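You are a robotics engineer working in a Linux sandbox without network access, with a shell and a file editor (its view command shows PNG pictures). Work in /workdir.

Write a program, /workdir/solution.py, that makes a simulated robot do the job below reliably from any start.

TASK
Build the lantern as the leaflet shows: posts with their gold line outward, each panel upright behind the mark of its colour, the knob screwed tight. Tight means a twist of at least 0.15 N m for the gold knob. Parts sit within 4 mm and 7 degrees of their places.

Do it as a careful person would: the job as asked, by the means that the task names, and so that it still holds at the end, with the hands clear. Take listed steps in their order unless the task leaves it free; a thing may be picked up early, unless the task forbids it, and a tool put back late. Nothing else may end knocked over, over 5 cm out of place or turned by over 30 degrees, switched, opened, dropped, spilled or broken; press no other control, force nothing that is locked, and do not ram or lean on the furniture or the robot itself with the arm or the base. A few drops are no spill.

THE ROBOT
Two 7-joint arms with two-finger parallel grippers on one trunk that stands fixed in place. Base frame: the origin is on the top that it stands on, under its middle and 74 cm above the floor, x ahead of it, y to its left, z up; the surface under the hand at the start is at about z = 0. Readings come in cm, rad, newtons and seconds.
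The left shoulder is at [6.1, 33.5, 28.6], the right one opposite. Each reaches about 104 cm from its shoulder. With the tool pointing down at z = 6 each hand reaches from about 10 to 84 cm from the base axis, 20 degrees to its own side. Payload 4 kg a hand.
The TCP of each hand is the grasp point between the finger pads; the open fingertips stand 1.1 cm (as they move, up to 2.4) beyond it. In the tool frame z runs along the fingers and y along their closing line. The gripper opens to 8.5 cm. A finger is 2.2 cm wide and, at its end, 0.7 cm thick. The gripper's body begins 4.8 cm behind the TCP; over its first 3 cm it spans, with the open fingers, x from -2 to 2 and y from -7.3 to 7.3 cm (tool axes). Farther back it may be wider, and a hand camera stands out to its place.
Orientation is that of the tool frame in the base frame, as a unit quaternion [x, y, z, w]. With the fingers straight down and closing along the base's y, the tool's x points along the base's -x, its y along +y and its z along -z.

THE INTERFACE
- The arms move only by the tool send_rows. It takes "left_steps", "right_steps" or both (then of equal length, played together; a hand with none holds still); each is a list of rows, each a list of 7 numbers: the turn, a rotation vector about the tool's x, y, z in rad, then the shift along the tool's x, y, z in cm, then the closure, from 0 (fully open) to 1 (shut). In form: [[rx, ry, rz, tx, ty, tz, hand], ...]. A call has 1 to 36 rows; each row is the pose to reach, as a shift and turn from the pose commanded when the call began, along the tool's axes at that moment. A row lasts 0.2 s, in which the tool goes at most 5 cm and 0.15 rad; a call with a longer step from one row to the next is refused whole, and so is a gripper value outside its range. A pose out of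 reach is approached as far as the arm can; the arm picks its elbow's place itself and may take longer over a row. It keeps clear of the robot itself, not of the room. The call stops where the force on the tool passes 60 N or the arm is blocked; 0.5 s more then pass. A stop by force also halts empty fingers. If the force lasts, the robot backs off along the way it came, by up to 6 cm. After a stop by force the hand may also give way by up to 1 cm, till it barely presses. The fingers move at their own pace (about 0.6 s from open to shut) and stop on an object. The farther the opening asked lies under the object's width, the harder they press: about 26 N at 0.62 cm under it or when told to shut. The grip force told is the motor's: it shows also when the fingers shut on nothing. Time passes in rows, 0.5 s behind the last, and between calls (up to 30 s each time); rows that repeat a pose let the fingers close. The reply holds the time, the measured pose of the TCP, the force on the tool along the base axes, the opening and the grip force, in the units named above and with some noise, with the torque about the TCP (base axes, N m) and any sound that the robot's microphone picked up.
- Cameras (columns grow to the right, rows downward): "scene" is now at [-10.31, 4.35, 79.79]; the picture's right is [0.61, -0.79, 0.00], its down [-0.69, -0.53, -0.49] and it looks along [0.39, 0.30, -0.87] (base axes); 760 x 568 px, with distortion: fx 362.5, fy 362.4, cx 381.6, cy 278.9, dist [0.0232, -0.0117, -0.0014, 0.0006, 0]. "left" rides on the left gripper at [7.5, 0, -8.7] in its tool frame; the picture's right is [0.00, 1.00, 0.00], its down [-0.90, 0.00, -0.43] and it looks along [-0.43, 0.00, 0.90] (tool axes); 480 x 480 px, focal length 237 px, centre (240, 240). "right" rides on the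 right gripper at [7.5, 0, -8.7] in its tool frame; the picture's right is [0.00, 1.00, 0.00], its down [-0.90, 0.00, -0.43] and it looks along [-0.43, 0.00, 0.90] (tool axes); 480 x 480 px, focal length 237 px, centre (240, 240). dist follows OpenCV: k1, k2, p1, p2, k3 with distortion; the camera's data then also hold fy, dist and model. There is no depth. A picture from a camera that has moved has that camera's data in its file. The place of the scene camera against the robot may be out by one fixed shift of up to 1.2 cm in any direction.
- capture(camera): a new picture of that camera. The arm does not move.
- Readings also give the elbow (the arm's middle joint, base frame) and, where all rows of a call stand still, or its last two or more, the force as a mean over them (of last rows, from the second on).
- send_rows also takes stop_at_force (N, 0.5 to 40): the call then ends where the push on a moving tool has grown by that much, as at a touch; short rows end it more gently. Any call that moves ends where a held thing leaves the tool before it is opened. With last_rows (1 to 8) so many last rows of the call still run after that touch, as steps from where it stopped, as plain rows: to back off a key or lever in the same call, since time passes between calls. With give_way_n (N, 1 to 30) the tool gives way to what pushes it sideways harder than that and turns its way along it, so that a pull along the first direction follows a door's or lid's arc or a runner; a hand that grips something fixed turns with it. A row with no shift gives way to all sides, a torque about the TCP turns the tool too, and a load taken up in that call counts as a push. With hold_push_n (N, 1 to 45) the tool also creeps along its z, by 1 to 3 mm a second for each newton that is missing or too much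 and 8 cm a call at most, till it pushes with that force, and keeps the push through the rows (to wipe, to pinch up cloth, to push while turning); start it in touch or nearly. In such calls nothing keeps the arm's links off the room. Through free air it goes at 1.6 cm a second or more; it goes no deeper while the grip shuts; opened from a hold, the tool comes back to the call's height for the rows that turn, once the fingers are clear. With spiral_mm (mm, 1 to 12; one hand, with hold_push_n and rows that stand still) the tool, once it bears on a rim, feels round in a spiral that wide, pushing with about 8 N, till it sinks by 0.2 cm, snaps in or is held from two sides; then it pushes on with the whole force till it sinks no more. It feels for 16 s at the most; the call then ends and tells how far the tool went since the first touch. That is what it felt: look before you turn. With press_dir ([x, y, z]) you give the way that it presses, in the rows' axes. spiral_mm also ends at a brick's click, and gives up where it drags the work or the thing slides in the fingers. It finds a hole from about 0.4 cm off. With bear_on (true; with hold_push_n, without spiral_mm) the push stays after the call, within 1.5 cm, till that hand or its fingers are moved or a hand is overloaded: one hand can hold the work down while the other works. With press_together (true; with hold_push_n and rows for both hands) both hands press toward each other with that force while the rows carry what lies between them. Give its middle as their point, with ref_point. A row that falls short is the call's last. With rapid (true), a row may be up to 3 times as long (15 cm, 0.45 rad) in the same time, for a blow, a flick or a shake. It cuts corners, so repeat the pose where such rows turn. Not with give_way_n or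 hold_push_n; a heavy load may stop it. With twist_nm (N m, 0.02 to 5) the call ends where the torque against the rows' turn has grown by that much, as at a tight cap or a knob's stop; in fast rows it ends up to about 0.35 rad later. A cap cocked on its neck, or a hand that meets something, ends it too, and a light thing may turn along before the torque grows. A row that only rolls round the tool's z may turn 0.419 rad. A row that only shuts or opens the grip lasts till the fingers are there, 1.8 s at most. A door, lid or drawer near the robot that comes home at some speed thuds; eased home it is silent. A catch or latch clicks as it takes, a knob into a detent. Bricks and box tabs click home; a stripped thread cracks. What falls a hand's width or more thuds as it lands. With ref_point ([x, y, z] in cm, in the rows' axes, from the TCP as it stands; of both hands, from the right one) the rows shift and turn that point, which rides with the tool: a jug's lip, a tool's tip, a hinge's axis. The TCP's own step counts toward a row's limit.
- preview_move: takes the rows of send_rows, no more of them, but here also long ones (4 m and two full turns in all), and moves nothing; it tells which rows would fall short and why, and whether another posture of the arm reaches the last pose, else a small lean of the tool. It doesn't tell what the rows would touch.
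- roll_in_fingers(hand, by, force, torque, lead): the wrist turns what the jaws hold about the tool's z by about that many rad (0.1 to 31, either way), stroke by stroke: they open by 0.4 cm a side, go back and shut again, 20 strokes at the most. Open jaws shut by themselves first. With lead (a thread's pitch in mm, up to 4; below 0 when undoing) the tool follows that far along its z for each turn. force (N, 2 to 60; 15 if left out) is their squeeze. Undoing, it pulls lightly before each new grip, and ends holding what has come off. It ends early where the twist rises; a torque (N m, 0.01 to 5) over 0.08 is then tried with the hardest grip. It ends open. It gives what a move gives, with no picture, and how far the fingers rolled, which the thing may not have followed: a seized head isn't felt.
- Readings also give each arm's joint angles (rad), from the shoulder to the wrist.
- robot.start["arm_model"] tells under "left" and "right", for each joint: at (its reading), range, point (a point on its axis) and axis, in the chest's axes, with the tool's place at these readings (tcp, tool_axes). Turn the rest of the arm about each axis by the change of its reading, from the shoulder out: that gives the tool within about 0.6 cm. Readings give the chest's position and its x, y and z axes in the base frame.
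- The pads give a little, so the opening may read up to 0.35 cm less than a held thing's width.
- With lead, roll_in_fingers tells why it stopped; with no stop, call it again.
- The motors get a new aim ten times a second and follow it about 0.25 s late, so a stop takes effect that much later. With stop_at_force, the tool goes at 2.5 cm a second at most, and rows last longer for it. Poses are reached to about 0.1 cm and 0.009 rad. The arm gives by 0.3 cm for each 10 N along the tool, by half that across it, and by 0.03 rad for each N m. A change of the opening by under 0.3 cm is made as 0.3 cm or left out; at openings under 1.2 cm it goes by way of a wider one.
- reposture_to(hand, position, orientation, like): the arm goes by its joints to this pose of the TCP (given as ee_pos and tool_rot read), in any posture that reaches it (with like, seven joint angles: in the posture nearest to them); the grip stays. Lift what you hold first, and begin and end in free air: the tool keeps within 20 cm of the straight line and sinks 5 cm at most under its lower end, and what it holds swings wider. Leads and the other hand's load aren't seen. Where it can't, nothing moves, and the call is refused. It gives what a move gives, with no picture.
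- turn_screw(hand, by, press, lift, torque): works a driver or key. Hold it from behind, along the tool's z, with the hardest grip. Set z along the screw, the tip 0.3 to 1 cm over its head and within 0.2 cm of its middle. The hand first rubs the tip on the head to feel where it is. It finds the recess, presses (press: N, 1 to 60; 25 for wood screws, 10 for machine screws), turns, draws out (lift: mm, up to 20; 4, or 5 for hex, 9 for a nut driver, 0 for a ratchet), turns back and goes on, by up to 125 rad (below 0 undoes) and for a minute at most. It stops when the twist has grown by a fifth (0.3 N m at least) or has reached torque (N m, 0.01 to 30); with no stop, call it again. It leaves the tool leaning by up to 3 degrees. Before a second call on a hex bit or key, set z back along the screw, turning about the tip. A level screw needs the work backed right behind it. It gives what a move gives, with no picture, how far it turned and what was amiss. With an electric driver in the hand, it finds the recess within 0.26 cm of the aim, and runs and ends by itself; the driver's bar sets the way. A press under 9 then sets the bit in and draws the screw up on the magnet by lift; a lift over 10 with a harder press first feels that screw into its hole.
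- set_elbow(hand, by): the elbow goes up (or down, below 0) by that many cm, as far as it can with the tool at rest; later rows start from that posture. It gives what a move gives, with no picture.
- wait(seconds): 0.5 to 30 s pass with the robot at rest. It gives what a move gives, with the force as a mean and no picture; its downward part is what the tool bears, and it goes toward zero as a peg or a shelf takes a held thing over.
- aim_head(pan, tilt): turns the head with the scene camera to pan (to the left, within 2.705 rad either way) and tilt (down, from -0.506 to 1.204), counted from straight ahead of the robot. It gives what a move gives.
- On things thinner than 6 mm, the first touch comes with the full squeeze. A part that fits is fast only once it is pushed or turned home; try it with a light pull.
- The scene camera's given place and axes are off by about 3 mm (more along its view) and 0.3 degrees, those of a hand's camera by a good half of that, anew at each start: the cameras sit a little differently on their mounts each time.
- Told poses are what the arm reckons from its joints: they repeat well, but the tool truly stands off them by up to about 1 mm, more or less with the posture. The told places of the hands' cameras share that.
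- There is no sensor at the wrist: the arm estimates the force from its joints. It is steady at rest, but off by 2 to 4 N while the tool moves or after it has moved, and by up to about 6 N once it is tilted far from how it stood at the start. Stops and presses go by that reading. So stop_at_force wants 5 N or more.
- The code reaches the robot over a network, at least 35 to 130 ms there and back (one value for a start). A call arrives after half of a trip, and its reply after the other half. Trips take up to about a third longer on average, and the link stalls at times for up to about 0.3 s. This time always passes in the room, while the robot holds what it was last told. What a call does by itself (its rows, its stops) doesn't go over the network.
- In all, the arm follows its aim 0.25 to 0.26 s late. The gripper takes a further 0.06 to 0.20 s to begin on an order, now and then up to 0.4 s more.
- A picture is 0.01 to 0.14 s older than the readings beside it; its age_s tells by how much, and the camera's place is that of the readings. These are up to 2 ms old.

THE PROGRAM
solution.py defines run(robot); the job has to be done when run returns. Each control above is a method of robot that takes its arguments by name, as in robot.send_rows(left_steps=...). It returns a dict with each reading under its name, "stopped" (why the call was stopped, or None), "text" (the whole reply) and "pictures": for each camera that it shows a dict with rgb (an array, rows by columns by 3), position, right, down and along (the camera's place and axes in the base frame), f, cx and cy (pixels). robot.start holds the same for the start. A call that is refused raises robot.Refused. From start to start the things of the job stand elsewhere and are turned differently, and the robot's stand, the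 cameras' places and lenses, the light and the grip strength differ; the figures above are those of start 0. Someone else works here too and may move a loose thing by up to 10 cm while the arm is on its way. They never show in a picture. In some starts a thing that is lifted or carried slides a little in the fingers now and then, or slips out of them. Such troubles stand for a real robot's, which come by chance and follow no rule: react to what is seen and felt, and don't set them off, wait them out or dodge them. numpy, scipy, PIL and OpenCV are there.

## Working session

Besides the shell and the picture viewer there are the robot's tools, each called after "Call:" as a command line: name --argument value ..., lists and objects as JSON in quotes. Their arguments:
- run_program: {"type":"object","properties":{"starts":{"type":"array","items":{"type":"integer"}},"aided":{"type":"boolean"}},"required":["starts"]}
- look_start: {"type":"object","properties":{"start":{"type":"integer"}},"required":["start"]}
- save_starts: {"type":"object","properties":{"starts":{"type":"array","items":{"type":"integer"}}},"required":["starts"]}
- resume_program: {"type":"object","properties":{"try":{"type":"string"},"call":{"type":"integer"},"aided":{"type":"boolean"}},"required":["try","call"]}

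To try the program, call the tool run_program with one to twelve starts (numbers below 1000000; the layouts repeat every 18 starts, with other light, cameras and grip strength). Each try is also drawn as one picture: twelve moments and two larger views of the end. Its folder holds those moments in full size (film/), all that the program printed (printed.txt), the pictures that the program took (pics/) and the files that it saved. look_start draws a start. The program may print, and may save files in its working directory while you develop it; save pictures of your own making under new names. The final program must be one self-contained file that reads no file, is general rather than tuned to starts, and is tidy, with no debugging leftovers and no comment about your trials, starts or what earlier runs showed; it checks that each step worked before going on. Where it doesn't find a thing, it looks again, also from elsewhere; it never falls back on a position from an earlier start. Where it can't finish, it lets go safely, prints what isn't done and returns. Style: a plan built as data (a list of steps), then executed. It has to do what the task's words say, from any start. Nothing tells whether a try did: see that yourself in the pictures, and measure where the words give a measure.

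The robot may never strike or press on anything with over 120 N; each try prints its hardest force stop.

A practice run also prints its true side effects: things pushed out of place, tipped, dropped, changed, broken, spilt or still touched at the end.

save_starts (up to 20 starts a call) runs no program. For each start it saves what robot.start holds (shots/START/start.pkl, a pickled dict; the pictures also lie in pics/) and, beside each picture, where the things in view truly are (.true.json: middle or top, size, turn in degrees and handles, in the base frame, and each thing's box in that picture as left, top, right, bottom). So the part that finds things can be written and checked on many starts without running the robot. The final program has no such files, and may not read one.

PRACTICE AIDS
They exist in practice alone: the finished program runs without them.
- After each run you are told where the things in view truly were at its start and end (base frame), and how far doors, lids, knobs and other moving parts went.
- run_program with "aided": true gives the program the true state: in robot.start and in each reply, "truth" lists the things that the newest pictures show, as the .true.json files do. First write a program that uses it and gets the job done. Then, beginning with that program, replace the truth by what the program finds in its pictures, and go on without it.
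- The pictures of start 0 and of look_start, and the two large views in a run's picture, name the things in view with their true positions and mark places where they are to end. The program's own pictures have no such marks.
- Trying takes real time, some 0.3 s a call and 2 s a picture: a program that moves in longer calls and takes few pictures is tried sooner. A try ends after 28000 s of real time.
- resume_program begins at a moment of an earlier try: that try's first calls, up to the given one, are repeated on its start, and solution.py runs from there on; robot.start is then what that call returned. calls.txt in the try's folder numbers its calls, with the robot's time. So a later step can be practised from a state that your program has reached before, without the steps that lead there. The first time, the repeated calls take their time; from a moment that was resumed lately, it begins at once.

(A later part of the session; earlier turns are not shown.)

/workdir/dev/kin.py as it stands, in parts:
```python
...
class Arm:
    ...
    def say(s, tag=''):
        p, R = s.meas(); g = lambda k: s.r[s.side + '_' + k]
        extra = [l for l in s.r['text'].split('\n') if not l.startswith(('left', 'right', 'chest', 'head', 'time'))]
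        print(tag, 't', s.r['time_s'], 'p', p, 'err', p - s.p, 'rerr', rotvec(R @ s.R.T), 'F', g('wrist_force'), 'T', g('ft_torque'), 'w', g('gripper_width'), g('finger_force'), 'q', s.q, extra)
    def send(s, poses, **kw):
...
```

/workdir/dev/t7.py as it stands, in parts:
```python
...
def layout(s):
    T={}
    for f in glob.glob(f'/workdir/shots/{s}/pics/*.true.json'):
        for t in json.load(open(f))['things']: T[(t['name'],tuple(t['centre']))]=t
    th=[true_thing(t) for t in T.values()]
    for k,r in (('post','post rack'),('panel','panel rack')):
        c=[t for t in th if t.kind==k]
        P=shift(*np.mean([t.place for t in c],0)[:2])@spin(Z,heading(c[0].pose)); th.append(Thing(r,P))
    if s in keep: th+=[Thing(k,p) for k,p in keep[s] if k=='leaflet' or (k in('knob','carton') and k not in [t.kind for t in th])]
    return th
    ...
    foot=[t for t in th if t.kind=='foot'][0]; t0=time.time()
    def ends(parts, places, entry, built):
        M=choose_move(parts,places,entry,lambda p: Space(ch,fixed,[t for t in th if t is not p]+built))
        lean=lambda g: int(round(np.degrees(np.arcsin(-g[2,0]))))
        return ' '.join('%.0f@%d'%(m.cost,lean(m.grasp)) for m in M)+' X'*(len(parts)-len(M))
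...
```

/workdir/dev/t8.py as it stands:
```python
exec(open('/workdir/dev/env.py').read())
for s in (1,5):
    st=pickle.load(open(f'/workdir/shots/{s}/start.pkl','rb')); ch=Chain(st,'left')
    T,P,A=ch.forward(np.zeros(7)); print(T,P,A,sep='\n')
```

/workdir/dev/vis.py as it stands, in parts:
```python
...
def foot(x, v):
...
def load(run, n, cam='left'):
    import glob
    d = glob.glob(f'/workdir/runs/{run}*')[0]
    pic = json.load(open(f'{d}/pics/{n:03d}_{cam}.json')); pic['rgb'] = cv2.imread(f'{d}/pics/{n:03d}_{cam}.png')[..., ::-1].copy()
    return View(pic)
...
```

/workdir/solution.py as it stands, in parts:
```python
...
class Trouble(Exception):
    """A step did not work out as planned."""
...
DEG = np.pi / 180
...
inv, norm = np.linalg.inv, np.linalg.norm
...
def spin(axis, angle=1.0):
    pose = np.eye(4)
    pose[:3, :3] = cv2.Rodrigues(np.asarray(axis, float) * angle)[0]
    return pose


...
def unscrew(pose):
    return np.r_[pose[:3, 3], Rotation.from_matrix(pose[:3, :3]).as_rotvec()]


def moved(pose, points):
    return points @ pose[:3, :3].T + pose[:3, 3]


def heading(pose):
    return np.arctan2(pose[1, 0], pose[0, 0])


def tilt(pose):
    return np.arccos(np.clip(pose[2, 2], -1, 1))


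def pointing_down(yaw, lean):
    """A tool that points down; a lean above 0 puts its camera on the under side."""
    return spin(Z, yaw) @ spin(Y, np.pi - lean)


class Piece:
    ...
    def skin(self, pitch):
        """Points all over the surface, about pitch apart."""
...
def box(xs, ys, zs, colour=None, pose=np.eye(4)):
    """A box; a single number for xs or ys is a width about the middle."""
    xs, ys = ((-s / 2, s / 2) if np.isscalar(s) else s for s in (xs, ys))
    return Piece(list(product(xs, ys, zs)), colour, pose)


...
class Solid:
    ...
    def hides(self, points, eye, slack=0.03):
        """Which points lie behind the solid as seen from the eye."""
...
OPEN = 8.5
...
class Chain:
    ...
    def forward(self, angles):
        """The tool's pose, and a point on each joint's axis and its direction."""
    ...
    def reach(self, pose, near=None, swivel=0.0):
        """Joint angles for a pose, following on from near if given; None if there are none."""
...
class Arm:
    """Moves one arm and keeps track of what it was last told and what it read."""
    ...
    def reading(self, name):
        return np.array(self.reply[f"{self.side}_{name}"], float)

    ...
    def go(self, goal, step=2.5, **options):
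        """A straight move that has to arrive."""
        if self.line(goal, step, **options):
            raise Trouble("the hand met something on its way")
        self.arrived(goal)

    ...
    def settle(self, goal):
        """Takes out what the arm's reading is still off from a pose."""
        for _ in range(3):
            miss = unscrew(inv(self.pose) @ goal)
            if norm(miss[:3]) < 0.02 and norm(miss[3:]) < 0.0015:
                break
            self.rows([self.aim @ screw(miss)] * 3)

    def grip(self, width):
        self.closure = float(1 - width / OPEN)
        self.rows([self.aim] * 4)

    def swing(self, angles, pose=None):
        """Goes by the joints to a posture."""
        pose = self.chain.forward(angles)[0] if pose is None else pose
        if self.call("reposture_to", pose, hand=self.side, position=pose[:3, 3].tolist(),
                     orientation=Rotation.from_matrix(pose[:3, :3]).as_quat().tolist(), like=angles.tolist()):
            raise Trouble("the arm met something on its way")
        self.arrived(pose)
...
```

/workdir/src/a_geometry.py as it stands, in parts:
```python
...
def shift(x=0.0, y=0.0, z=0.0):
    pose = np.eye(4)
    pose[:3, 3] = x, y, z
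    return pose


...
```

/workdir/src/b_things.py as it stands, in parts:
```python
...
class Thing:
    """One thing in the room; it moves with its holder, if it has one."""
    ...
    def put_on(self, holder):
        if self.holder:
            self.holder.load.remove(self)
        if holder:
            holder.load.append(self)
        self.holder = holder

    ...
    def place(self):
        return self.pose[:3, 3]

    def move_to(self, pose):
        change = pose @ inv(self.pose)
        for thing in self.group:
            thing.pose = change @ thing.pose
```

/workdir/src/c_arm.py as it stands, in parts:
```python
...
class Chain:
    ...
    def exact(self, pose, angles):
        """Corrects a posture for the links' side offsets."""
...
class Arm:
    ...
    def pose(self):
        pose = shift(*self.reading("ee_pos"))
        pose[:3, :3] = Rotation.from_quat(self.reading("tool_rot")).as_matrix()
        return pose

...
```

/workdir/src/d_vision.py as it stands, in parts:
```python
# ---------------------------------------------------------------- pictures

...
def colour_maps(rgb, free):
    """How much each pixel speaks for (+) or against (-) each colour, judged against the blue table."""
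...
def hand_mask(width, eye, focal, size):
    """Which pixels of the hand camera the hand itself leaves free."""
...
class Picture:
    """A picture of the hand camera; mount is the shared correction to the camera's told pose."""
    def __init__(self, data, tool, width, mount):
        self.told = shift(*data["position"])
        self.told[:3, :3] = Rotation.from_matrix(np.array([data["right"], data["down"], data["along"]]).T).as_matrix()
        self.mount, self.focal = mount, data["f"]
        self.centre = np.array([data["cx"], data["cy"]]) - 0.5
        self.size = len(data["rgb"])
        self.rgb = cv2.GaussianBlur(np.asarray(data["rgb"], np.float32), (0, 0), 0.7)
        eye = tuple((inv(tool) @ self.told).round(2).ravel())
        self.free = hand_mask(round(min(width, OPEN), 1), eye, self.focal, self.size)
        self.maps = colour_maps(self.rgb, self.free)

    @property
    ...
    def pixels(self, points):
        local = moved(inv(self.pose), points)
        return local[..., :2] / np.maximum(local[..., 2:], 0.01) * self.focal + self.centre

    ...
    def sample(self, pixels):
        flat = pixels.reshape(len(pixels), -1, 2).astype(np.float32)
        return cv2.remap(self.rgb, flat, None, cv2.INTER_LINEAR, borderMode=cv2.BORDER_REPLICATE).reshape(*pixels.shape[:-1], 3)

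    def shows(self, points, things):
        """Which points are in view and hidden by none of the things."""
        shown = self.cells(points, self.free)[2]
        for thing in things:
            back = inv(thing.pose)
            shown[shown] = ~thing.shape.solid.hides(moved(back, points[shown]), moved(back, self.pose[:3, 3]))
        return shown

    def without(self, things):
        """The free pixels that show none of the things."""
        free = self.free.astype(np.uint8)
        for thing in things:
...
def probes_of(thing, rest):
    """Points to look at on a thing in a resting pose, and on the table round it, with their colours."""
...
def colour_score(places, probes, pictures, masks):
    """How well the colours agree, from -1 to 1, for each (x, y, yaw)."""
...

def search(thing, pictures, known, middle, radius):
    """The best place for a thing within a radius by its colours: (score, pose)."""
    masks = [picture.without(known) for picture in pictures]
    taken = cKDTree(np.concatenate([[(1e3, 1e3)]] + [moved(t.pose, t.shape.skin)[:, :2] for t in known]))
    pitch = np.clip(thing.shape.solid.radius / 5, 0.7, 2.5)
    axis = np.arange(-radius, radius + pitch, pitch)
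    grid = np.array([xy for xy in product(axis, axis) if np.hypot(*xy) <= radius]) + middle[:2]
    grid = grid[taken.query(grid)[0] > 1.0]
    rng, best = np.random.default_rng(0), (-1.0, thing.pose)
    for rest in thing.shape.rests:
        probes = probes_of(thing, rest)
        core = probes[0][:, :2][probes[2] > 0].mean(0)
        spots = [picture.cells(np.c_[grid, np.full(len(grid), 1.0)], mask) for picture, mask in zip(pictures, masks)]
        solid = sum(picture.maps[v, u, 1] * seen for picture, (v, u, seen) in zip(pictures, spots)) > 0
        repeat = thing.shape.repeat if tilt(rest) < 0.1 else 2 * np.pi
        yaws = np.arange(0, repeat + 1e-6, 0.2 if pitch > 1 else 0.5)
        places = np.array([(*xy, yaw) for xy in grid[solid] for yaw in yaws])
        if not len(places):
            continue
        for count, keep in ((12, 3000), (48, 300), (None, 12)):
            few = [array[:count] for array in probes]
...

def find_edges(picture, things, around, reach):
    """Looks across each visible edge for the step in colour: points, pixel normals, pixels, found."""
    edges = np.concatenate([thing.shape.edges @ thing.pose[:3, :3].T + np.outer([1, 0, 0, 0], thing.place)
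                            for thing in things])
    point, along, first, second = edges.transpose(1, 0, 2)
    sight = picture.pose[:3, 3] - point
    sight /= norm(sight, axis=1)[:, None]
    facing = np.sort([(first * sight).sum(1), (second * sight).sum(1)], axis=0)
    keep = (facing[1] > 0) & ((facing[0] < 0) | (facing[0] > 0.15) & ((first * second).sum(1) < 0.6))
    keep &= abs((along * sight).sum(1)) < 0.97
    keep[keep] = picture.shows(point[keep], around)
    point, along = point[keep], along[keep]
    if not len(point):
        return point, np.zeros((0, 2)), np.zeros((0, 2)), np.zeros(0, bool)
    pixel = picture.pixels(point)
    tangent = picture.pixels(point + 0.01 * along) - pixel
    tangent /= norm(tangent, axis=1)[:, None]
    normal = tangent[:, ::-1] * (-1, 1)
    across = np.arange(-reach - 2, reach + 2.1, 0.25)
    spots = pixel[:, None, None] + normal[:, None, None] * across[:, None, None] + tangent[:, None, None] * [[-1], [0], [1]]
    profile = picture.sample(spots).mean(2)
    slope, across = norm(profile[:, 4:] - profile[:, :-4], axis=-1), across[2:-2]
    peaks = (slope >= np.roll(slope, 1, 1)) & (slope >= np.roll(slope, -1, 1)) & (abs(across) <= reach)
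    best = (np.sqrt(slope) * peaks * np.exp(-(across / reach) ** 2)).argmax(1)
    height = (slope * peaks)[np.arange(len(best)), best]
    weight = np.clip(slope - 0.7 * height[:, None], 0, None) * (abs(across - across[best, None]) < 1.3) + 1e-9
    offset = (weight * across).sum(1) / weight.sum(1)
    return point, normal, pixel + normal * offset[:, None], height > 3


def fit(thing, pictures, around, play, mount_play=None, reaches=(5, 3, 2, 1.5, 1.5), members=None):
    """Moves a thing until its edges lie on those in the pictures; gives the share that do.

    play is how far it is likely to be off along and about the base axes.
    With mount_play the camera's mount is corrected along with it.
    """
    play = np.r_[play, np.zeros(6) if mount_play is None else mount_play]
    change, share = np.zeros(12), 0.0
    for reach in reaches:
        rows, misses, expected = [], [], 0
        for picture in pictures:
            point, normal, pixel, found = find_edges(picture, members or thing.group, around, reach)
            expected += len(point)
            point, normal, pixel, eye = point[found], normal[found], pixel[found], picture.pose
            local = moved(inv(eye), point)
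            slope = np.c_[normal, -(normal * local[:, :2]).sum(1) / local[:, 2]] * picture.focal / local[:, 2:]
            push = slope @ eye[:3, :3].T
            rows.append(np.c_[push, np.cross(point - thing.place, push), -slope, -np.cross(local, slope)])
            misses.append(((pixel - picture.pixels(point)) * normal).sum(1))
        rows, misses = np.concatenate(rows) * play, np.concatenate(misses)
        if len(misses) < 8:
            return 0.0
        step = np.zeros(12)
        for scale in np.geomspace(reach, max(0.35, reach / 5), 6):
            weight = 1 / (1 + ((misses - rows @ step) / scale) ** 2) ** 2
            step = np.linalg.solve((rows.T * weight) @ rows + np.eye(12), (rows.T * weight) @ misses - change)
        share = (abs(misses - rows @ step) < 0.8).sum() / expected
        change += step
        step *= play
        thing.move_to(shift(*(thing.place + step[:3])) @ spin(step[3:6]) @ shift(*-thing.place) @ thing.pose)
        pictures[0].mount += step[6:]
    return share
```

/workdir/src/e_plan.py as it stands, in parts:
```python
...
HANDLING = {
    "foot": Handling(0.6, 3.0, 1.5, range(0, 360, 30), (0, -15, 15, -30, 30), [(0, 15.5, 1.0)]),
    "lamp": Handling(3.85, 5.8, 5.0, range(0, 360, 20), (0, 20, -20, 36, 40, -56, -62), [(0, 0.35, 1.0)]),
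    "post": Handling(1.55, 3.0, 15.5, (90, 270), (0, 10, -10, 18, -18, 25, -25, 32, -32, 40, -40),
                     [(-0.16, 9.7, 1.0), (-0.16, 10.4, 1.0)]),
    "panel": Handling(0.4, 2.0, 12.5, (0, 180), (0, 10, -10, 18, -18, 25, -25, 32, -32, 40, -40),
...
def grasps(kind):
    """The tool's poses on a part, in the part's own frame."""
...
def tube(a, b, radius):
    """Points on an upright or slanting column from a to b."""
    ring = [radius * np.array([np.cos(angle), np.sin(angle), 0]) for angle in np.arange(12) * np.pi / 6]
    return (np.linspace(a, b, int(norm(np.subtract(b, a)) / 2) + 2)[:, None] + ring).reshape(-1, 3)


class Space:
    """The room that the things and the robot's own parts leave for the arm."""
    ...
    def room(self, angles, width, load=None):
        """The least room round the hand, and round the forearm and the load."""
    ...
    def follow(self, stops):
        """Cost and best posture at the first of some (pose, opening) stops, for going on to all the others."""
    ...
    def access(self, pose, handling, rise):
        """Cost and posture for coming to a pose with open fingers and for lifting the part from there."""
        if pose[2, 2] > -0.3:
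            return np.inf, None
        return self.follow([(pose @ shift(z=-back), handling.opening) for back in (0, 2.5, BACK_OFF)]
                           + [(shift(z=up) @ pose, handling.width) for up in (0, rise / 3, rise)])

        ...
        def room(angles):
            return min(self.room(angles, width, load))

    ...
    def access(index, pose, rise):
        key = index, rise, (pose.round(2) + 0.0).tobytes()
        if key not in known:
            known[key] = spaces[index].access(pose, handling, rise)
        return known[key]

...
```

```bash
cd /workdir/dev; python - <<'E'
s=open('t7.py').read()
s=s[:s.index("    def ends(")]+'''    H=HANDLING['post']; G=grasps('post'); F=foot.pose
    lean=lambda g: int(round(np.degrees(np.arcsin(-g[2,0]))))
    G=[g for g in G[:22:2]]+[g for g in G[22::2]]
    print(s,'lean ',' '.join('%3d'%lean(g.pose) for g in G))
    f=lambda c:'  .' if np.isinf(c) else '%3.0f'%c
    for p in [t for t in th if t.kind=='post']:
        sp=Space(ch,fixed,[t for t in th if t is not p]); print('r=%.0f   '%norm(p.place[:2]-ch.base),' '.join(f(sp.access(p.pose@g.pose,H,H.rise)[0]) for g in G))
    sp=Space(ch,fixed,th)
    for d in ([0,0],[3,2]) if s==0 else ([0,0],):
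      print()
      for c in CORNERS:
        P=shift(*d)@F@c@shift(z=.6); print('r=%.0f   '%norm(P[:2,3]-ch.base),' '.join(f(sp.access(P@g.pose,H,15.5)[0]) for g in G))
'''
open('t8.py','w').write(s)
E
python t8.py 0 7
```

```text
0 lean    0  10 -10  18 -18  25 -25  32 -32  40 -40   0  10 -10  18 -18  25 -25  32 -32  40 -40
r=39      1   0   1   0   2   1   4   2   .   .   .   1   1   1   2   1   4   2   .   3   .   .
r=33      1   0   2   0   4   1   .   1   .   3   .   1   2   1   4   1   .   1   .   2   .   4
r=29      2   1   3   0   .   0   .   1   .   4   .   2   3   1   .   1   .   1   .   1   .   4
r=37      0   0   1   0   3   1   7   2   .   .   .   2   2   1   3   1   7   2   .   3   .   .
r=32      1   0   2   0   .   1   .   1   .   3   .   2   3   2   .   1   .   1   .   2   .   4
r=27      2   1   .   1   .   0   .   1   .   .   .   3   .   2   .   2   .   1   .   2   .   4

r=27      .   .   .   1   2   1   2   1   1   1   2   .   .   .   2   1   2   1   1   1   1   1
r=24      .   .   .   1   .   1   .   0   .   1   .   .   .   .   .   1   .   1   .   1   .   1
r=17      .   .   .   2   .   1   .   1   .   1   .   .   .   .   .   .   .   3   .   2   .   2
r=13      .   .   .   .   .   .   .   .   .   .   4   .   .   .   .   .   .   .   .   .   3   .
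r=19      .   .   .   .   .   .   4   .   2   .   2   .   4   .   2   .   1   .   1   .   1   .
r=25      .   .   .   .   1   .   1   .   1   .   1   .   .   .   1   .   1   .   0   .   1   .

r=31      1   1   1   1   1   1   1   0   1   0   1   1   1   1   1   1   1   1   1   0   0   1
r=27      2   1   4   1   .   0   .   1   .   1   .   2   4   1   .   1   .   1   .   1   .   1
r=20      .   3   .   1   .   1   .   1   .   1   .   .   .   4   .   3   .   2   .   2   .   2
r=16      .   .   .   .   .   .   .   .   .   .   .   .   .   .   .   .   .   .   .   .   .   .
r=22      .   .   .   .   4   .   2   .   2   .   2   .   2   .   1   .   1   .   1   .   1   .
r=28      2   3   1   .   1   .   1   .   1   .   1   2   1   3   1   .   0   .   0   .   1   .
7 lean    0  10 -10  18 -18  25 -25  32 -32  40 -40   0  10 -10  18 -18  25 -25  32 -32  40 -40
r=74      .   .   .   .   0   .   0   .   1   .   3   .   .   .   2   .   1   .   1   .   .   .
r=69      .   .   0   .   0   .   0   .   1   .   3   .   2   .   2   .   1   .   1   .   3   .
r=63      1   .   0   .   0   .   1   .   2   .   2   3   2   .   1   .   1   .   2   .   2   .
r=75      .   .   .   .   0   .   0   .   0   .   3   .   .   .   2   .   1   .   1   .   .   .
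r=69      .   .   0   .   0   .   0   .   1   .   3   .   2   .   1   .   1   .   1   .   3   .
r=64      1   .   0   .   0   .   0   .   1   .   2   3   1   .   1   .   1   .   1   .   2   .

r=57      .   .   .   4   0   .   0   .   0   .   1   .   .   .   0   3   0   .   0   .   1   .
r=50      .   .   .   2   1   .   2   .   2   .   4   .   .   .   1   3   2   .   2   .   4   .
r=45      2   1   1   0   0   0   0   0   0   0   1   2   1   1   0   0   2   0   .   0   .   0
r=48      1   1   1   0   .   1   .   1   .   2   .   .   .   1   .   0   .   1   .   1   .   2
r=55      .   .   .   .   .   .   .   3   .   2   .   .   .   .   .   .   .   .   .   3   .   3
r=59      .   .   .   .   1   .   1   .   1   .   1   .   .   .   1   .   1   .   1   .   1   .
```

```bash
cd /workdir/src
python - <<'E'
s=open('d_vision.py').read()
old=s[s.index("def find_edges("):s.index("    if not len(point):")]
new='''def visible_edges(picture, things, around):
    """Points on the outlines and creases that a picture should show, and the edges' directions there."""
    edges = np.concatenate([thing.shape.edges @ thing.pose[:3, :3].T + np.outer([1, 0, 0, 0], thing.place)
                            for thing in things])
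    point, along, first, second = edges.transpose(1, 0, 2)
    sight = picture.pose[:3, 3] - point
    sight /= norm(sight, axis=1)[:, None]
    facing = np.sort([(first * sight).sum(1), (second * sight).sum(1)], axis=0)
    keep = (facing[1] > 0) & ((facing[0] < 0) | (facing[0] > 0.15) & ((first * second).sum(1) < 0.6))
    keep &= abs((along * sight).sum(1)) < 0.97
    keep[keep] = picture.shows(point[keep], around)
    return point[keep], along[keep]


def find_edges(picture, things, around, reach):
    """Looks across each visible edge for the step in colour: points, pixel normals, pixels, found."""
    point, along = visible_edges(picture, things, around)
'''
s=s.replace(old,new)
s=s.replace('''        for thing in things:
            back = inv(thing.pose)
            shown[shown] = ~thing.shape.solid.hides(moved(back, points[shown]), moved(back, self.pose[:3, 3]))
''','''        for thing in things:
            back, solid = inv(thing.pose), thing.shape.solid
            local, eye = moved(back, points), moved(back, self.pose[:3, 3])
            rays = local - eye
            near = shown & (norm(np.cross(rays, solid.middle - eye), axis=1) < solid.radius * norm(rays, axis=1))
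            if near.any():
                shown[near] = ~solid.hides(local[near], eye)
''')
s=s.replace("play is how far it is likely to be off along and about the base axes.","play is how far it is likely to be off along and about its own axes, or the base's if it lies.")
s=s.replace('''    change, share = np.zeros(12), 0.0
''','''    axes = thing.pose[:3, :3] if tilt(thing.pose) < 0.5 else np.eye(3)
    change, share = np.zeros(12), 0.0
''').replace("np.c_[push, np.cross(point - thing.place, push), -slope","np.c_[push @ axes, np.cross(point - thing.place, push) @ axes, -slope")
s=s.replace("shift(*(thing.place + step[:3])) @ spin(step[3:6]) @","shift(*(thing.place + axes @ step[:3])) @ spin(axes @ step[3:6]) @")
s=s.replace('''        eye = tuple((inv(tool) @ self.told).round(2).ravel())
        self.free = hand_mask(round(min(width, OPEN), 1), eye, self.focal, self.size)
        self.maps = colour_maps(self.rgb, self.free)
''','''        self.eye = inv(tool) @ self.told
        self.free = hand_mask(round(min(width, OPEN), 1), tuple(self.eye.round(2).ravel()), self.focal, self.size)
        self.maps = colour_maps(self.rgb, self.free)

    def imagined(self, tool):
        """The same camera with the tool elsewhere, to tell what would be in view."""
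        other = copy(self)
        other.told = tool @ self.eye
        return other
''')
s=s.replace('''def search(thing''','''def agreement(thing, pictures, known):
    """How well the colours agree with a thing where it is believed to be."""
    probes = probes_of(thing, shift(*-thing.place[:2]) @ thing.pose)
    return colour_score(np.array([[*thing.place[:2], 0]]), probes, pictures, [p.without(known) for p in pictures])[0]


def search(thing''')
s=s.replace("        core = probes[0][:, :2][probes[2] > 0].mean(0)\n","")
open('d_vision.py','w').write(s)
E
cat > f_job.py <<'E'
# ---------------------------------------------------------------- the job

KINDS = ["leaflet", "roof", "foot", "crown", "post rack", "carton", "panel rack", "lamp", "knob"]
CONTENTS = {"post rack": ("post", POST_SLOTS), "panel rack": ("panel", PANEL_SLOTS)}

# Views for the overview: bearing from the arm's base in degrees, distance, lean in degrees.
FIRST_VIEWS = [(100, 30, 0), (65, 30, 0), (55, 36, 30), (25, 36, 30), (20, 30, 0), (-25, 30, 0), (-70, 24, 0)]
FURTHER_VIEWS = [(bearing, distance, 20) for distance in (66, 50) for bearing in (55, 40, 25, 70, 10, 90, -15)]
LEVEL = (0.5, 0.5, 0.1, 0.0005, 0.0005, 0.05)
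POKES = [(0, 0)] + [(r * np.cos(a), r * np.sin(a)) for r, n in ((0.1, 4), (0.2, 8), (0.32, 10))
                    for a in np.arange(n) * 2 * np.pi / n]


def upright(pose):
    """The same place and heading, standing exactly upright."""
    return shift(*pose[:3, 3]) @ spin(Z, heading(pose))


class Job:
    def __init__(self, robot):
        self.robot = robot
        self.arm, self.idle = Arm(robot, "left"), Arm(robot, "right")
        self.chain = self.arm.chain
        self.mount = np.zeros(6)
        self.things, self.overview = [], []
        self.load = None
        self.last_picture = None

    def all(self, kind):
        return [thing for thing in self.things if thing.kind == kind]

    def the(self, kind):
        return self.all(kind)[0]

    def others(self, thing):
        return [other for other in self.things if other not in thing.group]

    # ---- moving about

    def space(self, without=None):
        """The room left by the things, the wall behind the leaflet, the camera mast and the other arm."""
        pose, joints, _ = self.idle.chain.forward(self.idle.angles)
        fixed = [tube(self.chain.shoulder * (1, 1, 0), self.chain.shoulder + 4 * Z, 5.2),
                 tube((0, 0, 13), (-16, 0, 75), 4.5), box((-11, 9), 8, (0, 15)).skin(2),
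                 tube(pose[:3, 3], joints[5], 10)]
        for leaflet in self.all("leaflet"):
            fixed.append(moved(leaflet.pose, np.array(list(product([-12], range(-60, 61, 3), range(0, 70, 3))))))
        without = without or self.load and self.load[0]
        return Space(self.chain, np.concatenate(fixed), self.others(without) if without else self.things)

    def travel(self, pose, angles=None):
        """Takes the hand to a pose in free air, round everything known."""
        space, width = self.space(), round(min(self.arm.width, OPEN), 1)
        angles = space.follow([(pose, width)])[1] if angles is None else angles
        if angles is None:
            raise Trouble("a place is out of the arm's reach")
        at = self.arm.angles
        route = space.route(at, self.chain.exact(pose, angles), width, self.load)
        for stop in route:
            count = int(abs(stop - at)[:6].max() / 1.0) + 1
            for between in np.linspace(at, stop, count + 1)[1:-1]:
                self.arm.swing(between)
            self.arm.swing(stop, pose if stop is route[-1] else None)
            at = stop

    def park_idle_arm(self):
        """Draws the right hand up and back, out of the left arm's way."""
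        pose = shift(z=36 - self.idle.aim[2, 3]) @ self.idle.aim
        self.idle.go(pose)
        out = pose[:2, 3] - self.idle.chain.base
        self.idle.go(shift(*(out * (27 / norm(out) - 1))) @ pose)

    # ---- looking

    def picture(self):
        data = self.robot.capture(camera="left")["pictures"]["left"]
        self.last_picture = Picture(data, self.arm.pose, self.arm.width, self.mount)
        if self.load:
            self.load[0].move_to(self.arm.pose @ self.load[1])
        return self.last_picture

    def view_from(self, bearing, distance, lean):
        """A picture from high up, or none if the arm can't get there."""
        pose = shift(*self.chain.base, 42 if distance < 45 else 34) @ spin(Z, bearing * DEG) @ shift(distance)
        try:
            self.travel(pose @ pointing_down(0, lean * DEG) @ spin(Z, 0.5))
        except Slipped:
            raise
        except Trouble:
            return []
        return [self.picture()]

    def find(self, thing, pictures, middle, radius):
        """Searches for a thing round a place; tells whether it was found."""
        others = [other for other in self.others(thing) if not self.load or other is not self.load[0]]
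        score, pose = search(thing, pictures, others, middle, radius)
        if score > 0.5:
            thing.move_to(pose)
            fit(thing, pictures, others + thing.group, (1, 1, 0, 0, 0, 0.1), members=[thing])
        return score > 0.5

    def survey(self):
        """Finds every thing, going to further views while one is missing."""
        self.arm.go(shift(z=max(0, 38 - self.arm.aim[2, 3])) @ self.arm.aim)
        self.arm.grip(OPEN)
        self.overview = [picture for view in FIRST_VIEWS for picture in self.view_from(*view)]
        for view in [*FURTHER_VIEWS, None]:
            for kind in KINDS:
                if not self.all(kind):
                    thing = Thing(kind, np.eye(4))
                    content, slots = CONTENTS.get(kind, (None, []))
                    for slot in slots:
                        Thing(content, slot, thing)
                    if self.find(thing, self.overview, self.chain.base + (35, 10), 68):
                        self.things += thing.group
            missing = [kind for kind in KINDS[1:] if kind != "carton" and not self.all(kind)]
            if not missing:
                return
            self.overview += self.view_from(*view) if view else []
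        raise Trouble("not found: " + ", ".join(missing))

    def calibrate(self):
        """Corrects the camera's mount from views all round the foot, and reads the marks' colours."""
        foot = self.the("foot")
        out = foot.place[:2] - self.chain.base
        middle = shift(*(self.chain.base + out * np.clip(norm(out), 27, 60) / norm(out)), 27)
        bearing = np.arctan2(out[1], out[0])
        pictures = []
        for roll, up in ((2.4, 0), (0.8, 0), (-0.8, 0), (-2.4, 0), (-2.4, 9), (0.8, 9)):
            try:
                self.travel(shift(z=up) @ middle @ pointing_down(bearing + np.pi + roll, 0))
            except Trouble:
                continue
            pictures.append(self.picture())
        self.locate(foot, pictures)
        fit(foot, pictures, self.things, LEVEL, (0.2, 0.2, 0.2, 0.004, 0.004, 0.004), members=[foot])
        reds = [self.redness(moved(foot.pose @ side, np.array([(7.24, y, FOOT_TOP) for y in (-1, 0, 1)])), pictures)
                for side in SIDES]
        self.marks = ["red" if red > np.median(reds) else "cream" for red in reds]
        spots = np.array(list(product((-2.2, -1.8, 1.8, 2.2), (-0.3, 0.3), range(3, 10))))
        for picture in self.overview:
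            self.locate(self.the("panel rack"), self.overview)
            break
        panels = self.all("panel")
        reds = [self.redness(moved(panel.pose, spots), self.overview) for panel in panels]
        for panel, red in zip(panels, reds):
            panel.colour = "red" if red > np.median(reds) else "cream"

    def redness(self, points, pictures):
        colours = np.concatenate([p.sample(p.pixels(points[p.shows(points, self.things)][:, None]))[:, 0]
                                  for p in pictures if p.shows(points, self.things).any()])
        return np.median(np.log((colours[:, 0] + 4) / (colours[:, 1] + 4)))

    def locate(self, thing, pictures):
        """Fits a free-standing thing to pictures, searching round about if it isn't where it was."""
        if tilt(thing.pose) < 0.1:
            thing.move_to(upright(thing.pose))
        before = thing.pose
        around = [other for other in self.things if not self.load or other is not self.load[0]]
        share = fit(thing, pictures, around, LEVEL, members=[thing])
        if share < 0.45 or agreement(thing, pictures, [t for t in around if t not in thing.group]) < 0.3:
            thing.move_to(before)
            if not self.find(thing, pictures, thing.place, 13):
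                raise Trouble(f"the {thing.kind} is not where it was")
            fit(thing, pictures, around, LEVEL, members=[thing])

    def close_views(self, things, count):
        """Pictures from the best places for seeing some things near where the hand is."""
        space, start, near = self.space(), self.arm.aim, self.arm.angles
        width = round(min(self.arm.width, OPEN), 1)
        camera = copy(self.last_picture)
        camera.free = hand_mask(width, tuple(camera.eye.round(2).ravel()), camera.focal, camera.size)
        least = min(1.5, 0.8 * min(space.room(near, width, self.load)))
        options = []
        for way in product((0, 6, -6, 15, -15), (0, 6, -6, 15, -15), (0, 5)):
            pose = shift(*way) @ start
            if self.load:
                self.load[0].move_to(pose @ self.load[1])
            seen = len(visible_edges(camera.imagined(pose), things, self.things)[0])
            options.append((seen * np.exp(-norm(way) / 15), np.array(way, float)))
        pictures, ways = [], []
        for _, way in sorted(options, key=lambda option: -option[0]):
            path = [self.chain.reach(shift(*way * part) @ start, near) for part in (0.25, 0.5, 0.75, 1)]
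            if len(ways) < count and all(norm(way - other) > 5.5 for other in ways) and all(
                    angles is not None and min(space.room(self.chain.exact(shift(*way * part) @ start, angles), width, self.load)) > least
                    for part, angles in zip((0.25, 0.5, 0.75, 1), path)):
                if way.any():
                    self.arm.go(shift(*way) @ start)
                pictures.append(self.picture())
                ways.append(way)
                if way.any():
                    self.arm.go(start)
        return pictures or [self.picture()]

    def look_at(self, part):
        """Measures a part that is about to be gripped."""
        pictures = self.close_views([part], 2)
        self.locate(part.holder or part, pictures)
        if part.kind == "post":
            fit(part, pictures, self.things, (0.2, 0.2, 0.02, 0.0005, 0.0005, 0.02), reaches=(3, 2, 1.5))
        if part.kind == "panel":
            slot = part.pose
            fit(part, pictures, self.things, (0.2, 0.05, 0.02, 0.04, 0.0005, 0.005), reaches=(6, 4, 2, 1.5))
            part.move_to(slot @ shift((inv(slot) @ part.pose)[0, 3]))
        return pictures

    # ---- handling

    def pick(self, part, grasp, angles):
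        """Grips a part and lifts it; tells whether it stood where the grip was planned for."""
        handling, planned = HANDLING[part.kind], part.pose
        self.travel(planned @ grasp @ shift(z=-BACK_OFF), self.chain.reach(planned @ grasp @ shift(z=-BACK_OFF), angles))
        self.arm.grip(handling.opening)
        self.look_at(part)
        if part.shape.repeat == 0 and tilt(part.pose) < 0.1:
            part.move_to(shift(*part.place) @ spin(Z, heading(planned)))
        change = unscrew(inv(planned) @ part.pose)
        if norm(change[:3]) > 0.8 or norm(change[3:]) > 0.1:
            return False
        pose = part.pose @ grasp
        self.arm.go(pose, step=1.0, stop_at_force=15)
        self.arm.settle(pose)
        self.arm.grip(0)
        if abs(self.arm.width - handling.width) > 0.3:
            self.arm.grip(handling.opening)
            self.arm.go(pose @ shift(z=-BACK_OFF))
            raise Trouble(f"the fingers did not close on the {part.kind} as expected")
        held = inv(self.arm.pose) @ part.pose
        aim = inv(grasp)
        held[1] = aim[1]
        held[:3, :3] = aim[:3, :3] if False else Rotation.from_matrix(held[:3, :3]).as_matrix()
        self.load = part, held
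        part.put_on(None)
        self.arm.go(shift(z=2.5) @ self.arm.aim, step=0.7)
        self.arm.go(shift(z=handling.rise - 2.5) @ self.arm.aim)
        return True

    def measure_load(self, picture):
        """Corrects where the held part sits in the fingers."""
        part = self.load[0]
        tool = picture.told @ inv(picture.eye)
        part.move_to(tool @ self.load[1])
        fit(part, [picture], [part], (0.05, 0.05, 0.3, 0.002, 0.002, 0.01), reaches=(8, 5, 3, 2, 1.5))
        self.load = part, inv(tool) @ part.pose

    def lower(self, goal, catches):
        """Brings the held part straight down to its seat, feeling for the way in where it catches."""
        seat = goal @ inv(self.load[1])
        height = catches[0] + 0.7
        self.arm.go(shift(z=height) @ seat)
        self.arm.settle(shift(z=height) @ seat)
        seat = shift(z=-height) @ self.arm.aim
        middle, poke, deepest = np.zeros(2), 0, height
        while True:
            line = shift(*(middle + POKES[poke])) @ seat
            self.arm.go(shift(z=height) @ line)
            for level, step in self.stages(height, catches):
                if self.arm.line(shift(z=level) @ line, step=step, stop_at_force=7):
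                    break
            reached = (self.arm.pose @ self.load[1])[2, 3] - goal[2, 3]
            if reached < 0.3:
                return
            if reached < deepest - 0.3:
                middle, poke, deepest = middle + POKES[poke], 0, reached
            poke, height = poke + 1, reached + 0.5
            self.arm.go(shift(z=height) @ line)
            if poke == len(POKES):
                raise Trouble(f"the {self.load[0].kind} does not go into its place")

    @staticmethod
    def stages(height, catches):
        """Heights to go down to and row lengths: short rows wherever the part may catch."""
        stages = []
        for catch in [*catches, 0]:
            stages += [(catch + 0.5, 0.5), (catch - 0.5 if catch else -0.3, 0.15)]
        return [(level, step) for level, step in stages if level < height - 0.05]

    def let_go(self, goal, holder=None):
        part = self.load[0]
        self.arm.grip(HANDLING[part.kind].opening)
        self.load = None
        part.move_to(goal)
        part.put_on(holder)
        self.arm.go(self.arm.aim @ shift(z=-BACK_OFF), step=1.5)

    def assemble(self, kind, seats, catches, drop, colour=None):
        """Puts the next loose part of a kind in one of the seats, given in the foot's frame."""
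        foot = self.the("foot")
        parts = [part for part in self.all(kind) if part.holder is not foot and part.colour == colour]
        free = [poses for poses in seats
                if all(norm(moved(foot.pose, poses[0][:3, 3]) - t.place) > 1 for t in foot.load if t.kind == kind)]
        for _ in range(4):
            moves = choose_move(parts, [[foot.pose @ pose for pose in poses] for poses in free], drop, self.space)
            if not moves:
                raise Trouble(f"no grip takes the {kind} to its place")
            move = moves[0]
            if self.pick(move.part, move.grasp, move.pick_angles):
                break
        part, seat = move.part, inv(foot.pose) @ move.goal
        above = shift(z=drop) @ move.goal @ move.grasp
        self.travel(above, self.chain.reach(above, move.place_angles))
        pictures = self.close_views([foot], 2)
        self.locate(foot, pictures)
        self.measure_load(self.picture())
        self.lower(foot.pose @ seat, catches)
        self.let_go(foot.pose @ seat, foot)
        self.check_seated(part)

    def check_seated(self, part):
        pictures = self.close_views([part], 2)
        self.locate(part.holder, pictures)
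        fit(part, pictures, self.things, (0.1, 0.1, 0.3, 0.02, 0.02, 0.03))


def turns(pose, count):
    return [pose @ spin(Z, k * 2 * np.pi / count) for k in range(count)]


def run(robot):
    job = Job(robot)
    job.park_idle_arm()
    job.survey()
    job.calibrate()
    job.assemble("lamp", [turns(shift(z=FOOT_TOP), 18)], [ROD_TOP - FOOT_TOP], 20)
    for _ in range(6):
        job.assemble("post", [[corner @ shift(z=FOOT_TOP - TENON)] for corner in CORNERS], [TENON], 5)
    for colour in ["red"] * 3 + ["cream"] * 3:
        job.assemble("panel", [turns(side @ shift(6.235, 0, FOOT_TOP) @ spin(Z, np.pi / 2), 2)
                               for side, mark in zip(SIDES, job.marks) if mark == colour], [12.2, 10.95], 14, colour)
    job.assemble("crown", [turns(shift(z=CROWN_SEAT), 6)], [ROD_TOP - CROWN_SEAT, 1.25], 9.5)
    job.assemble("roof", [turns(shift(z=CROWN_SEAT + PLATE), 6)], [3.5], 8.5)
E
cat > z_dev.py <<'E'

# ======== dev logging
import pickle, traceback, time
np.set_printoptions(precision=3, suppress=True, linewidth=200)
_log = open('log.txt', 'w'); _pics = []; _truth = {}; _J = []
def log(*a): print(*a, file=_log, flush=True)
def _f(v, n=2): return '[' + ' '.join(('%.' + str(n) + 'f') % x for x in v) + ']'
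_call = Arm.call; _n = [0]; _verbose = [False]
def call(self, control, aim, **kw):
    t0 = time.time()
    try:
        return _call(self, control, aim, **kw)
    finally:
        r = self.reply; _n[0] += 1
        extra = [l for l in r['text'].split('\n') if not l.startswith(('left', 'right', 'chest', 'head', 'time'))]
        extra = [e.replace("the force on the tool changed by as much as was asked; the commanded pose now lies on the row's line, as far along as the tool got", 'TOUCH') for e in extra]
        if _verbose[0] or extra:
            log('   #%d' % _n[0], control[:4], 't%.0f' % r['time_s'], _f(self.pose[:3, 3]), 'e', _f((self.pose - aim)[:3, 3]) if aim is not None else '', 'F', _f(self.reading('wrist_force'), 0), 'w', self.width, *extra)
Arm.call = call
_picture = Job.picture
def picture(self):
    cap = self.robot.capture; got = {}
    class R:
        def capture(s, **kw):
            got.update(cap(**kw)); return got
    real, self.robot = self.robot, R()
    try: p = _picture(self)
    finally: self.robot = real
    _n[0] += 1
    d = dict(got['pictures']['left']); d['rgb'] = cv2.imencode('.png', d['rgb'])[1]
    p.index = len(_pics); p.truth = got.get('truth') or []
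    _pics.append(dict(data=d, tool=self.arm.pose, width=self.arm.width, truth=p.truth, mount=self.mount.copy(), call=_n[0],
        things=[(t.kind, t.pose, self.things.index(t.holder) if t.holder else -1, t.colour) for t in self.things], load=self.load and self.things.index(self.load[0])))
    return p
Job.picture = picture
def _err(thing, pictures):
    c = [t for p in pictures[-1:] for t in p.truth if t['name'].endswith(thing.kind)]
    if not c: return ''
    mid = moved(thing.pose, thing.shape.solid.middle)
    t = min(c, key=lambda t: norm(mid - t['centre']))
    rep = np.degrees(thing.shape.repeat) or 1e-9
    return 'TRUE-est %s yaw %.1f tilt %s' % (_f(t['centre'] - mid), (t['yaw'] - np.degrees(heading(thing.pose)) + rep / 2) % rep - rep / 2, t['tilt'])
_fit = fit
def fit(thing, pictures, *a, **kw):
    before = thing.pose
    share = _fit(thing, pictures, *a, **kw)
    d = unscrew(inv(before) @ thing.pose)
    log('  fit', thing.kind, [p.index for p in pictures][-3:], 'share %.2f' % share, 'd', _f(d[:3]), _f(d[3:] * 1000, 0), 'z %.2f' % thing.place[2], _err(thing, pictures))
    return share
_agreement = agreement
def agreement(*a):
    r = _agreement(*a)
    if r < 0.55: log('  agree', a[0].kind, '%.2f' % r)
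    return r
_search = search
def search(*a):
    r = _search(*a); log('  search', a[0].kind, '%.2f' % r[0], _f(r[1][:3, 3], 1)); return r
_choose = choose_move
def choose_move(*a, **kw):
    t0 = time.process_time(); r = _choose(*a, **kw)
    log(' moves', a[0][0].kind, ['%.1f@%d' % (m.cost, round(np.degrees(np.arcsin(-m.grasp[2, 0])))) for m in r], 'q', *[_f(q) for m in r[:1] for q in (m.pick_angles, m.place_angles)], '%.1fs' % (time.process_time() - t0))
    return r
def _wrap(name, verbose=False):
    f = getattr(Job, name)
    def g(self, *a, **kw):
        log(name.upper(), '#%d' % _n[0], *[x if isinstance(x, str) else x.kind for x in a if isinstance(x, (str, Thing))]); _J[:] = [self]
        old, _verbose[0] = _verbose[0], verbose
        try: return f(self, *a, **kw)
        except Trouble as e:
            log('  TROUBLE', name, e); raise
        finally: _verbose[0] = old
    setattr(Job, name, g)
for _name in DEV_WRAP: _wrap(_name.rstrip('!'), _name.endswith('!'))
_run = run
def run(robot):
    t0 = time.time()
    try: _run(robot)
    except Exception:
        log(traceback.format_exc()); print(traceback.format_exc()[-400:])
    log('END mount', _J and _J[0].mount, 'cpu %.0f wall %.0f' % (time.process_time(), time.time() - t0))
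    pickle.dump(_pics, open('pics.pkl', 'wb'))
E
cat > /workdir/dev/build.sh <<'E'
#!/bin/bash
cd /workdir/src
{ for f in a_geometry b_things c_arm d_vision e_plan f_job; do cat $f.py; [ $f != f_job ] && printf '\n\n'; done
if [ "$1" != clean ]; then cat ../dev/patch.py z_dev.py; fi; } > /workdir/solution.py
python -m py_compile /workdir/solution.py; rm -rf /workdir/__pycache__
E
chmod +x /workdir/dev/build.sh
cat > /workdir/dev/patch.py <<'E'

DEV_WRAP = ['survey', 'calibrate', 'assemble', 'lower!', 'let_go!', 'check_seated']
_cal = Job.calibrate
def _calibrate(self):
    _cal(self)
    for p in self.all('post'):
        if np.cos(heading(p.pose) - 140 * DEG) < 0: p.move_to(p.pose @ spin(Z, np.pi))
Job.calibrate = _calibrate
E
sed -i "s/'d_vision'\]+(.*else \[\])/'d_vision','e_plan','f_job']/" /workdir/dev/env.py; /workdir/dev/build.sh
```

```text
(no output)
```

Call:
run_program --starts '[2,3]' --aided true

```text
start 2: the program ran to its end; ended at 29 s after 19 calls; force stops 0; side effects: none; picture: runs/011_start2/film.png
truly, at the start (base frame, cm): lantern foot middle [54.1, 48.0, 9.9], turned 44.0 degrees; lantern lamp middle [40.2, 50.8, 2.4], turned -42.0 degrees; lantern post middle [53.3, 82.7, 7.6], turned 139.0 degrees; red lantern panel middle [23.9, 47.3, 6.0], turned -126.0 degrees; lantern post middle [49.7, 78.5, 7.6], turned 139.0 degrees; cream lantern panel middle [19.0, 40.5, 6.0], turned -126.0 degrees; lantern post middle [46.0, 74.4, 7.6], turned 139.0 degrees; red lantern panel middle [27.2, 44.9, 6.0], turned -126.0 degrees; lantern post middle [57.1, 79.4, 7.6], turned 139.0 degrees; cream lantern panel middle [22.2, 38.1, 6.0], turned -126.0 degrees; lantern post middle [53.4, 75.2, 7.6], turned 139.0 degrees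; red lantern panel middle [30.4, 42.6, 6.0], turned -126.0 degrees; lantern post middle [49.8, 71.1, 7.6], turned 139.0 degrees; cream lantern panel middle [25.5, 35.8, 6.0], turned -126.0 degrees; lantern crown middle [65.2, 67.3, 1.4], turned -122.0 degrees; lantern roof middle [41.9, 30.8, 2.3], turned 134.0 degrees
truly, at the end (base frame, cm): lantern foot middle [54.1, 48.0, 9.9], turned 44.0 degrees; lantern lamp middle [40.2, 50.8, 2.4], turned -42.0 degrees; lantern post middle [53.3, 82.7, 7.6], turned 139.0 degrees; red lantern panel middle [23.9, 47.3, 6.0], turned -126.0 degrees; lantern post middle [49.7, 78.5, 7.6], turned 139.0 degrees; cream lantern panel middle [19.0, 40.5, 6.0], turned -126.0 degrees; lantern post middle [46.0, 74.4, 7.6], turned 139.0 degrees; red lantern panel middle [27.2, 44.9, 6.0], turned -126.0 degrees; lantern post middle [57.1, 79.4, 7.6], turned 139.0 degrees; cream lantern panel middle [22.2, 38.1, 6.0], turned -126.0 degrees; lantern post middle [53.4, 75.2, 7.6], turned 139.0 degrees; red lantern panel middle [30.4, 42.6, 6.0], turned -126.0 degrees; lantern post middle [49.8, 71.1, 7.6], turned 139.0 degrees; cream lantern panel middle [25.5, 35.8, 6.0], turned -126.0 degrees; lantern crown middle [65.2, 67.3, 1.4], turned -122.0 degrees; lantern roof middle [41.9, 30.8, 2.3], turned 134.0 degrees
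^^^^^^
  File "solution.py", line 1007, in locate
    share = fit(thing, pictures, around, LEVEL, members=[thing])
  File "solution.py", line 1232, in fit
    share = _fit(thing, pictures, *a, **kw)
  File "solution.py", line 661, in fit
    rows, misses = np.concatenate(rows) * play, np.concatenate(misses)
                   ~~~~~~~~~~~~~~^^^^^^
ValueError: need at least one array to concatenate

start 3: the program ran to its end; ended at 28 s after 19 calls; force stops 0; side effects: none; picture: runs/011_start3/film.png
truly, at the start (base frame, cm): lantern foot middle [52.1, 47.7, 9.9], turned 53.0 degrees; lantern lamp middle [58.9, 62.2, 2.4], turned 121.0 degrees; lantern post middle [57.7, 83.1, 7.6], turned 132.0 degrees; red lantern panel middle [25.3, 55.4, 6.0], turned -130.0 degrees; lantern post middle [53.6, 79.4, 7.6], turned 132.0 degrees; cream lantern panel middle [19.9, 48.9, 6.0], turned -130.0 degrees; lantern post middle [49.5, 75.7, 7.6], turned 132.0 degrees; red lantern panel middle [28.4, 52.8, 6.0], turned -130.0 degrees; lantern post middle [61.0, 79.4, 7.6], turned 132.0 degrees; cream lantern panel middle [23.0, 46.4, 6.0], turned -130.0 degrees; lantern post middle [57.0, 75.7, 7.6], turned 132.0 degrees; red lantern panel middle [31.4, 50.2, 6.0], turned -130.0 degrees; lantern post middle [52.9, 72.0, 7.6], turned 132.0 degrees; cream lantern panel middle [26.0, 43.8, 6.0], turned -130.0 degrees; lantern crown middle [71.6, 71.4, 1.4], turned -126.0 degrees; lantern roof middle [29.4, 28.9, 2.3], turned -133.0 degrees
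truly, at the end (base frame, cm): lantern foot middle [52.1, 47.7, 9.9], turned 53.0 degrees; lantern lamp middle [58.9, 62.2, 2.4], turned 121.0 degrees; lantern post middle [57.7, 83.1, 7.6], turned 132.0 degrees; lantern post middle [53.6, 79.4, 7.6], turned 132.0 degrees; lantern post middle [49.5, 75.7, 7.6], turned 132.0 degrees; red lantern panel middle [28.4, 52.8, 6.0], turned -130.0 degrees; lantern post middle [61.0, 79.4, 7.6], turned 132.0 degrees; cream lantern panel middle [23.0, 46.4, 6.0], turned -130.0 degrees; lantern post middle [57.0, 75.7, 7.6], turned 132.0 degrees; red lantern panel middle [31.4, 50.2, 6.0], turned -130.0 degrees; lantern post middle [52.9, 72.0, 7.6], turned 132.0 degrees; cream lantern panel middle [26.0, 43.8, 6.0], turned -130.0 degrees; lantern crown middle [71.6, 71.4, 1.4], turned -126.0 degrees; lantern roof middle [29.4, 28.9, 2.3], turned -133.0 degrees; gold knob middle [38.4, 57.9, 1.7], turned -137.0 degrees; lantern carton middle [43.7, -4.8, 6.0], turned -132.0 degrees
^^^^^^
  File "solution.py", line 1007, in locate
    share = fit(thing, pictures, around, LEVEL, members=[thing])
  File "solution.py", line 1232, in fit
    share = _fit(thing, pictures, *a, **kw)
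  File "solution.py", line 661, in fit
    rows, misses = np.concatenate(rows) * play, np.concatenate(misses)
                   ~~~~~~~~~~~~~~^^^^^^
ValueError: need at least one array to concatenate
```

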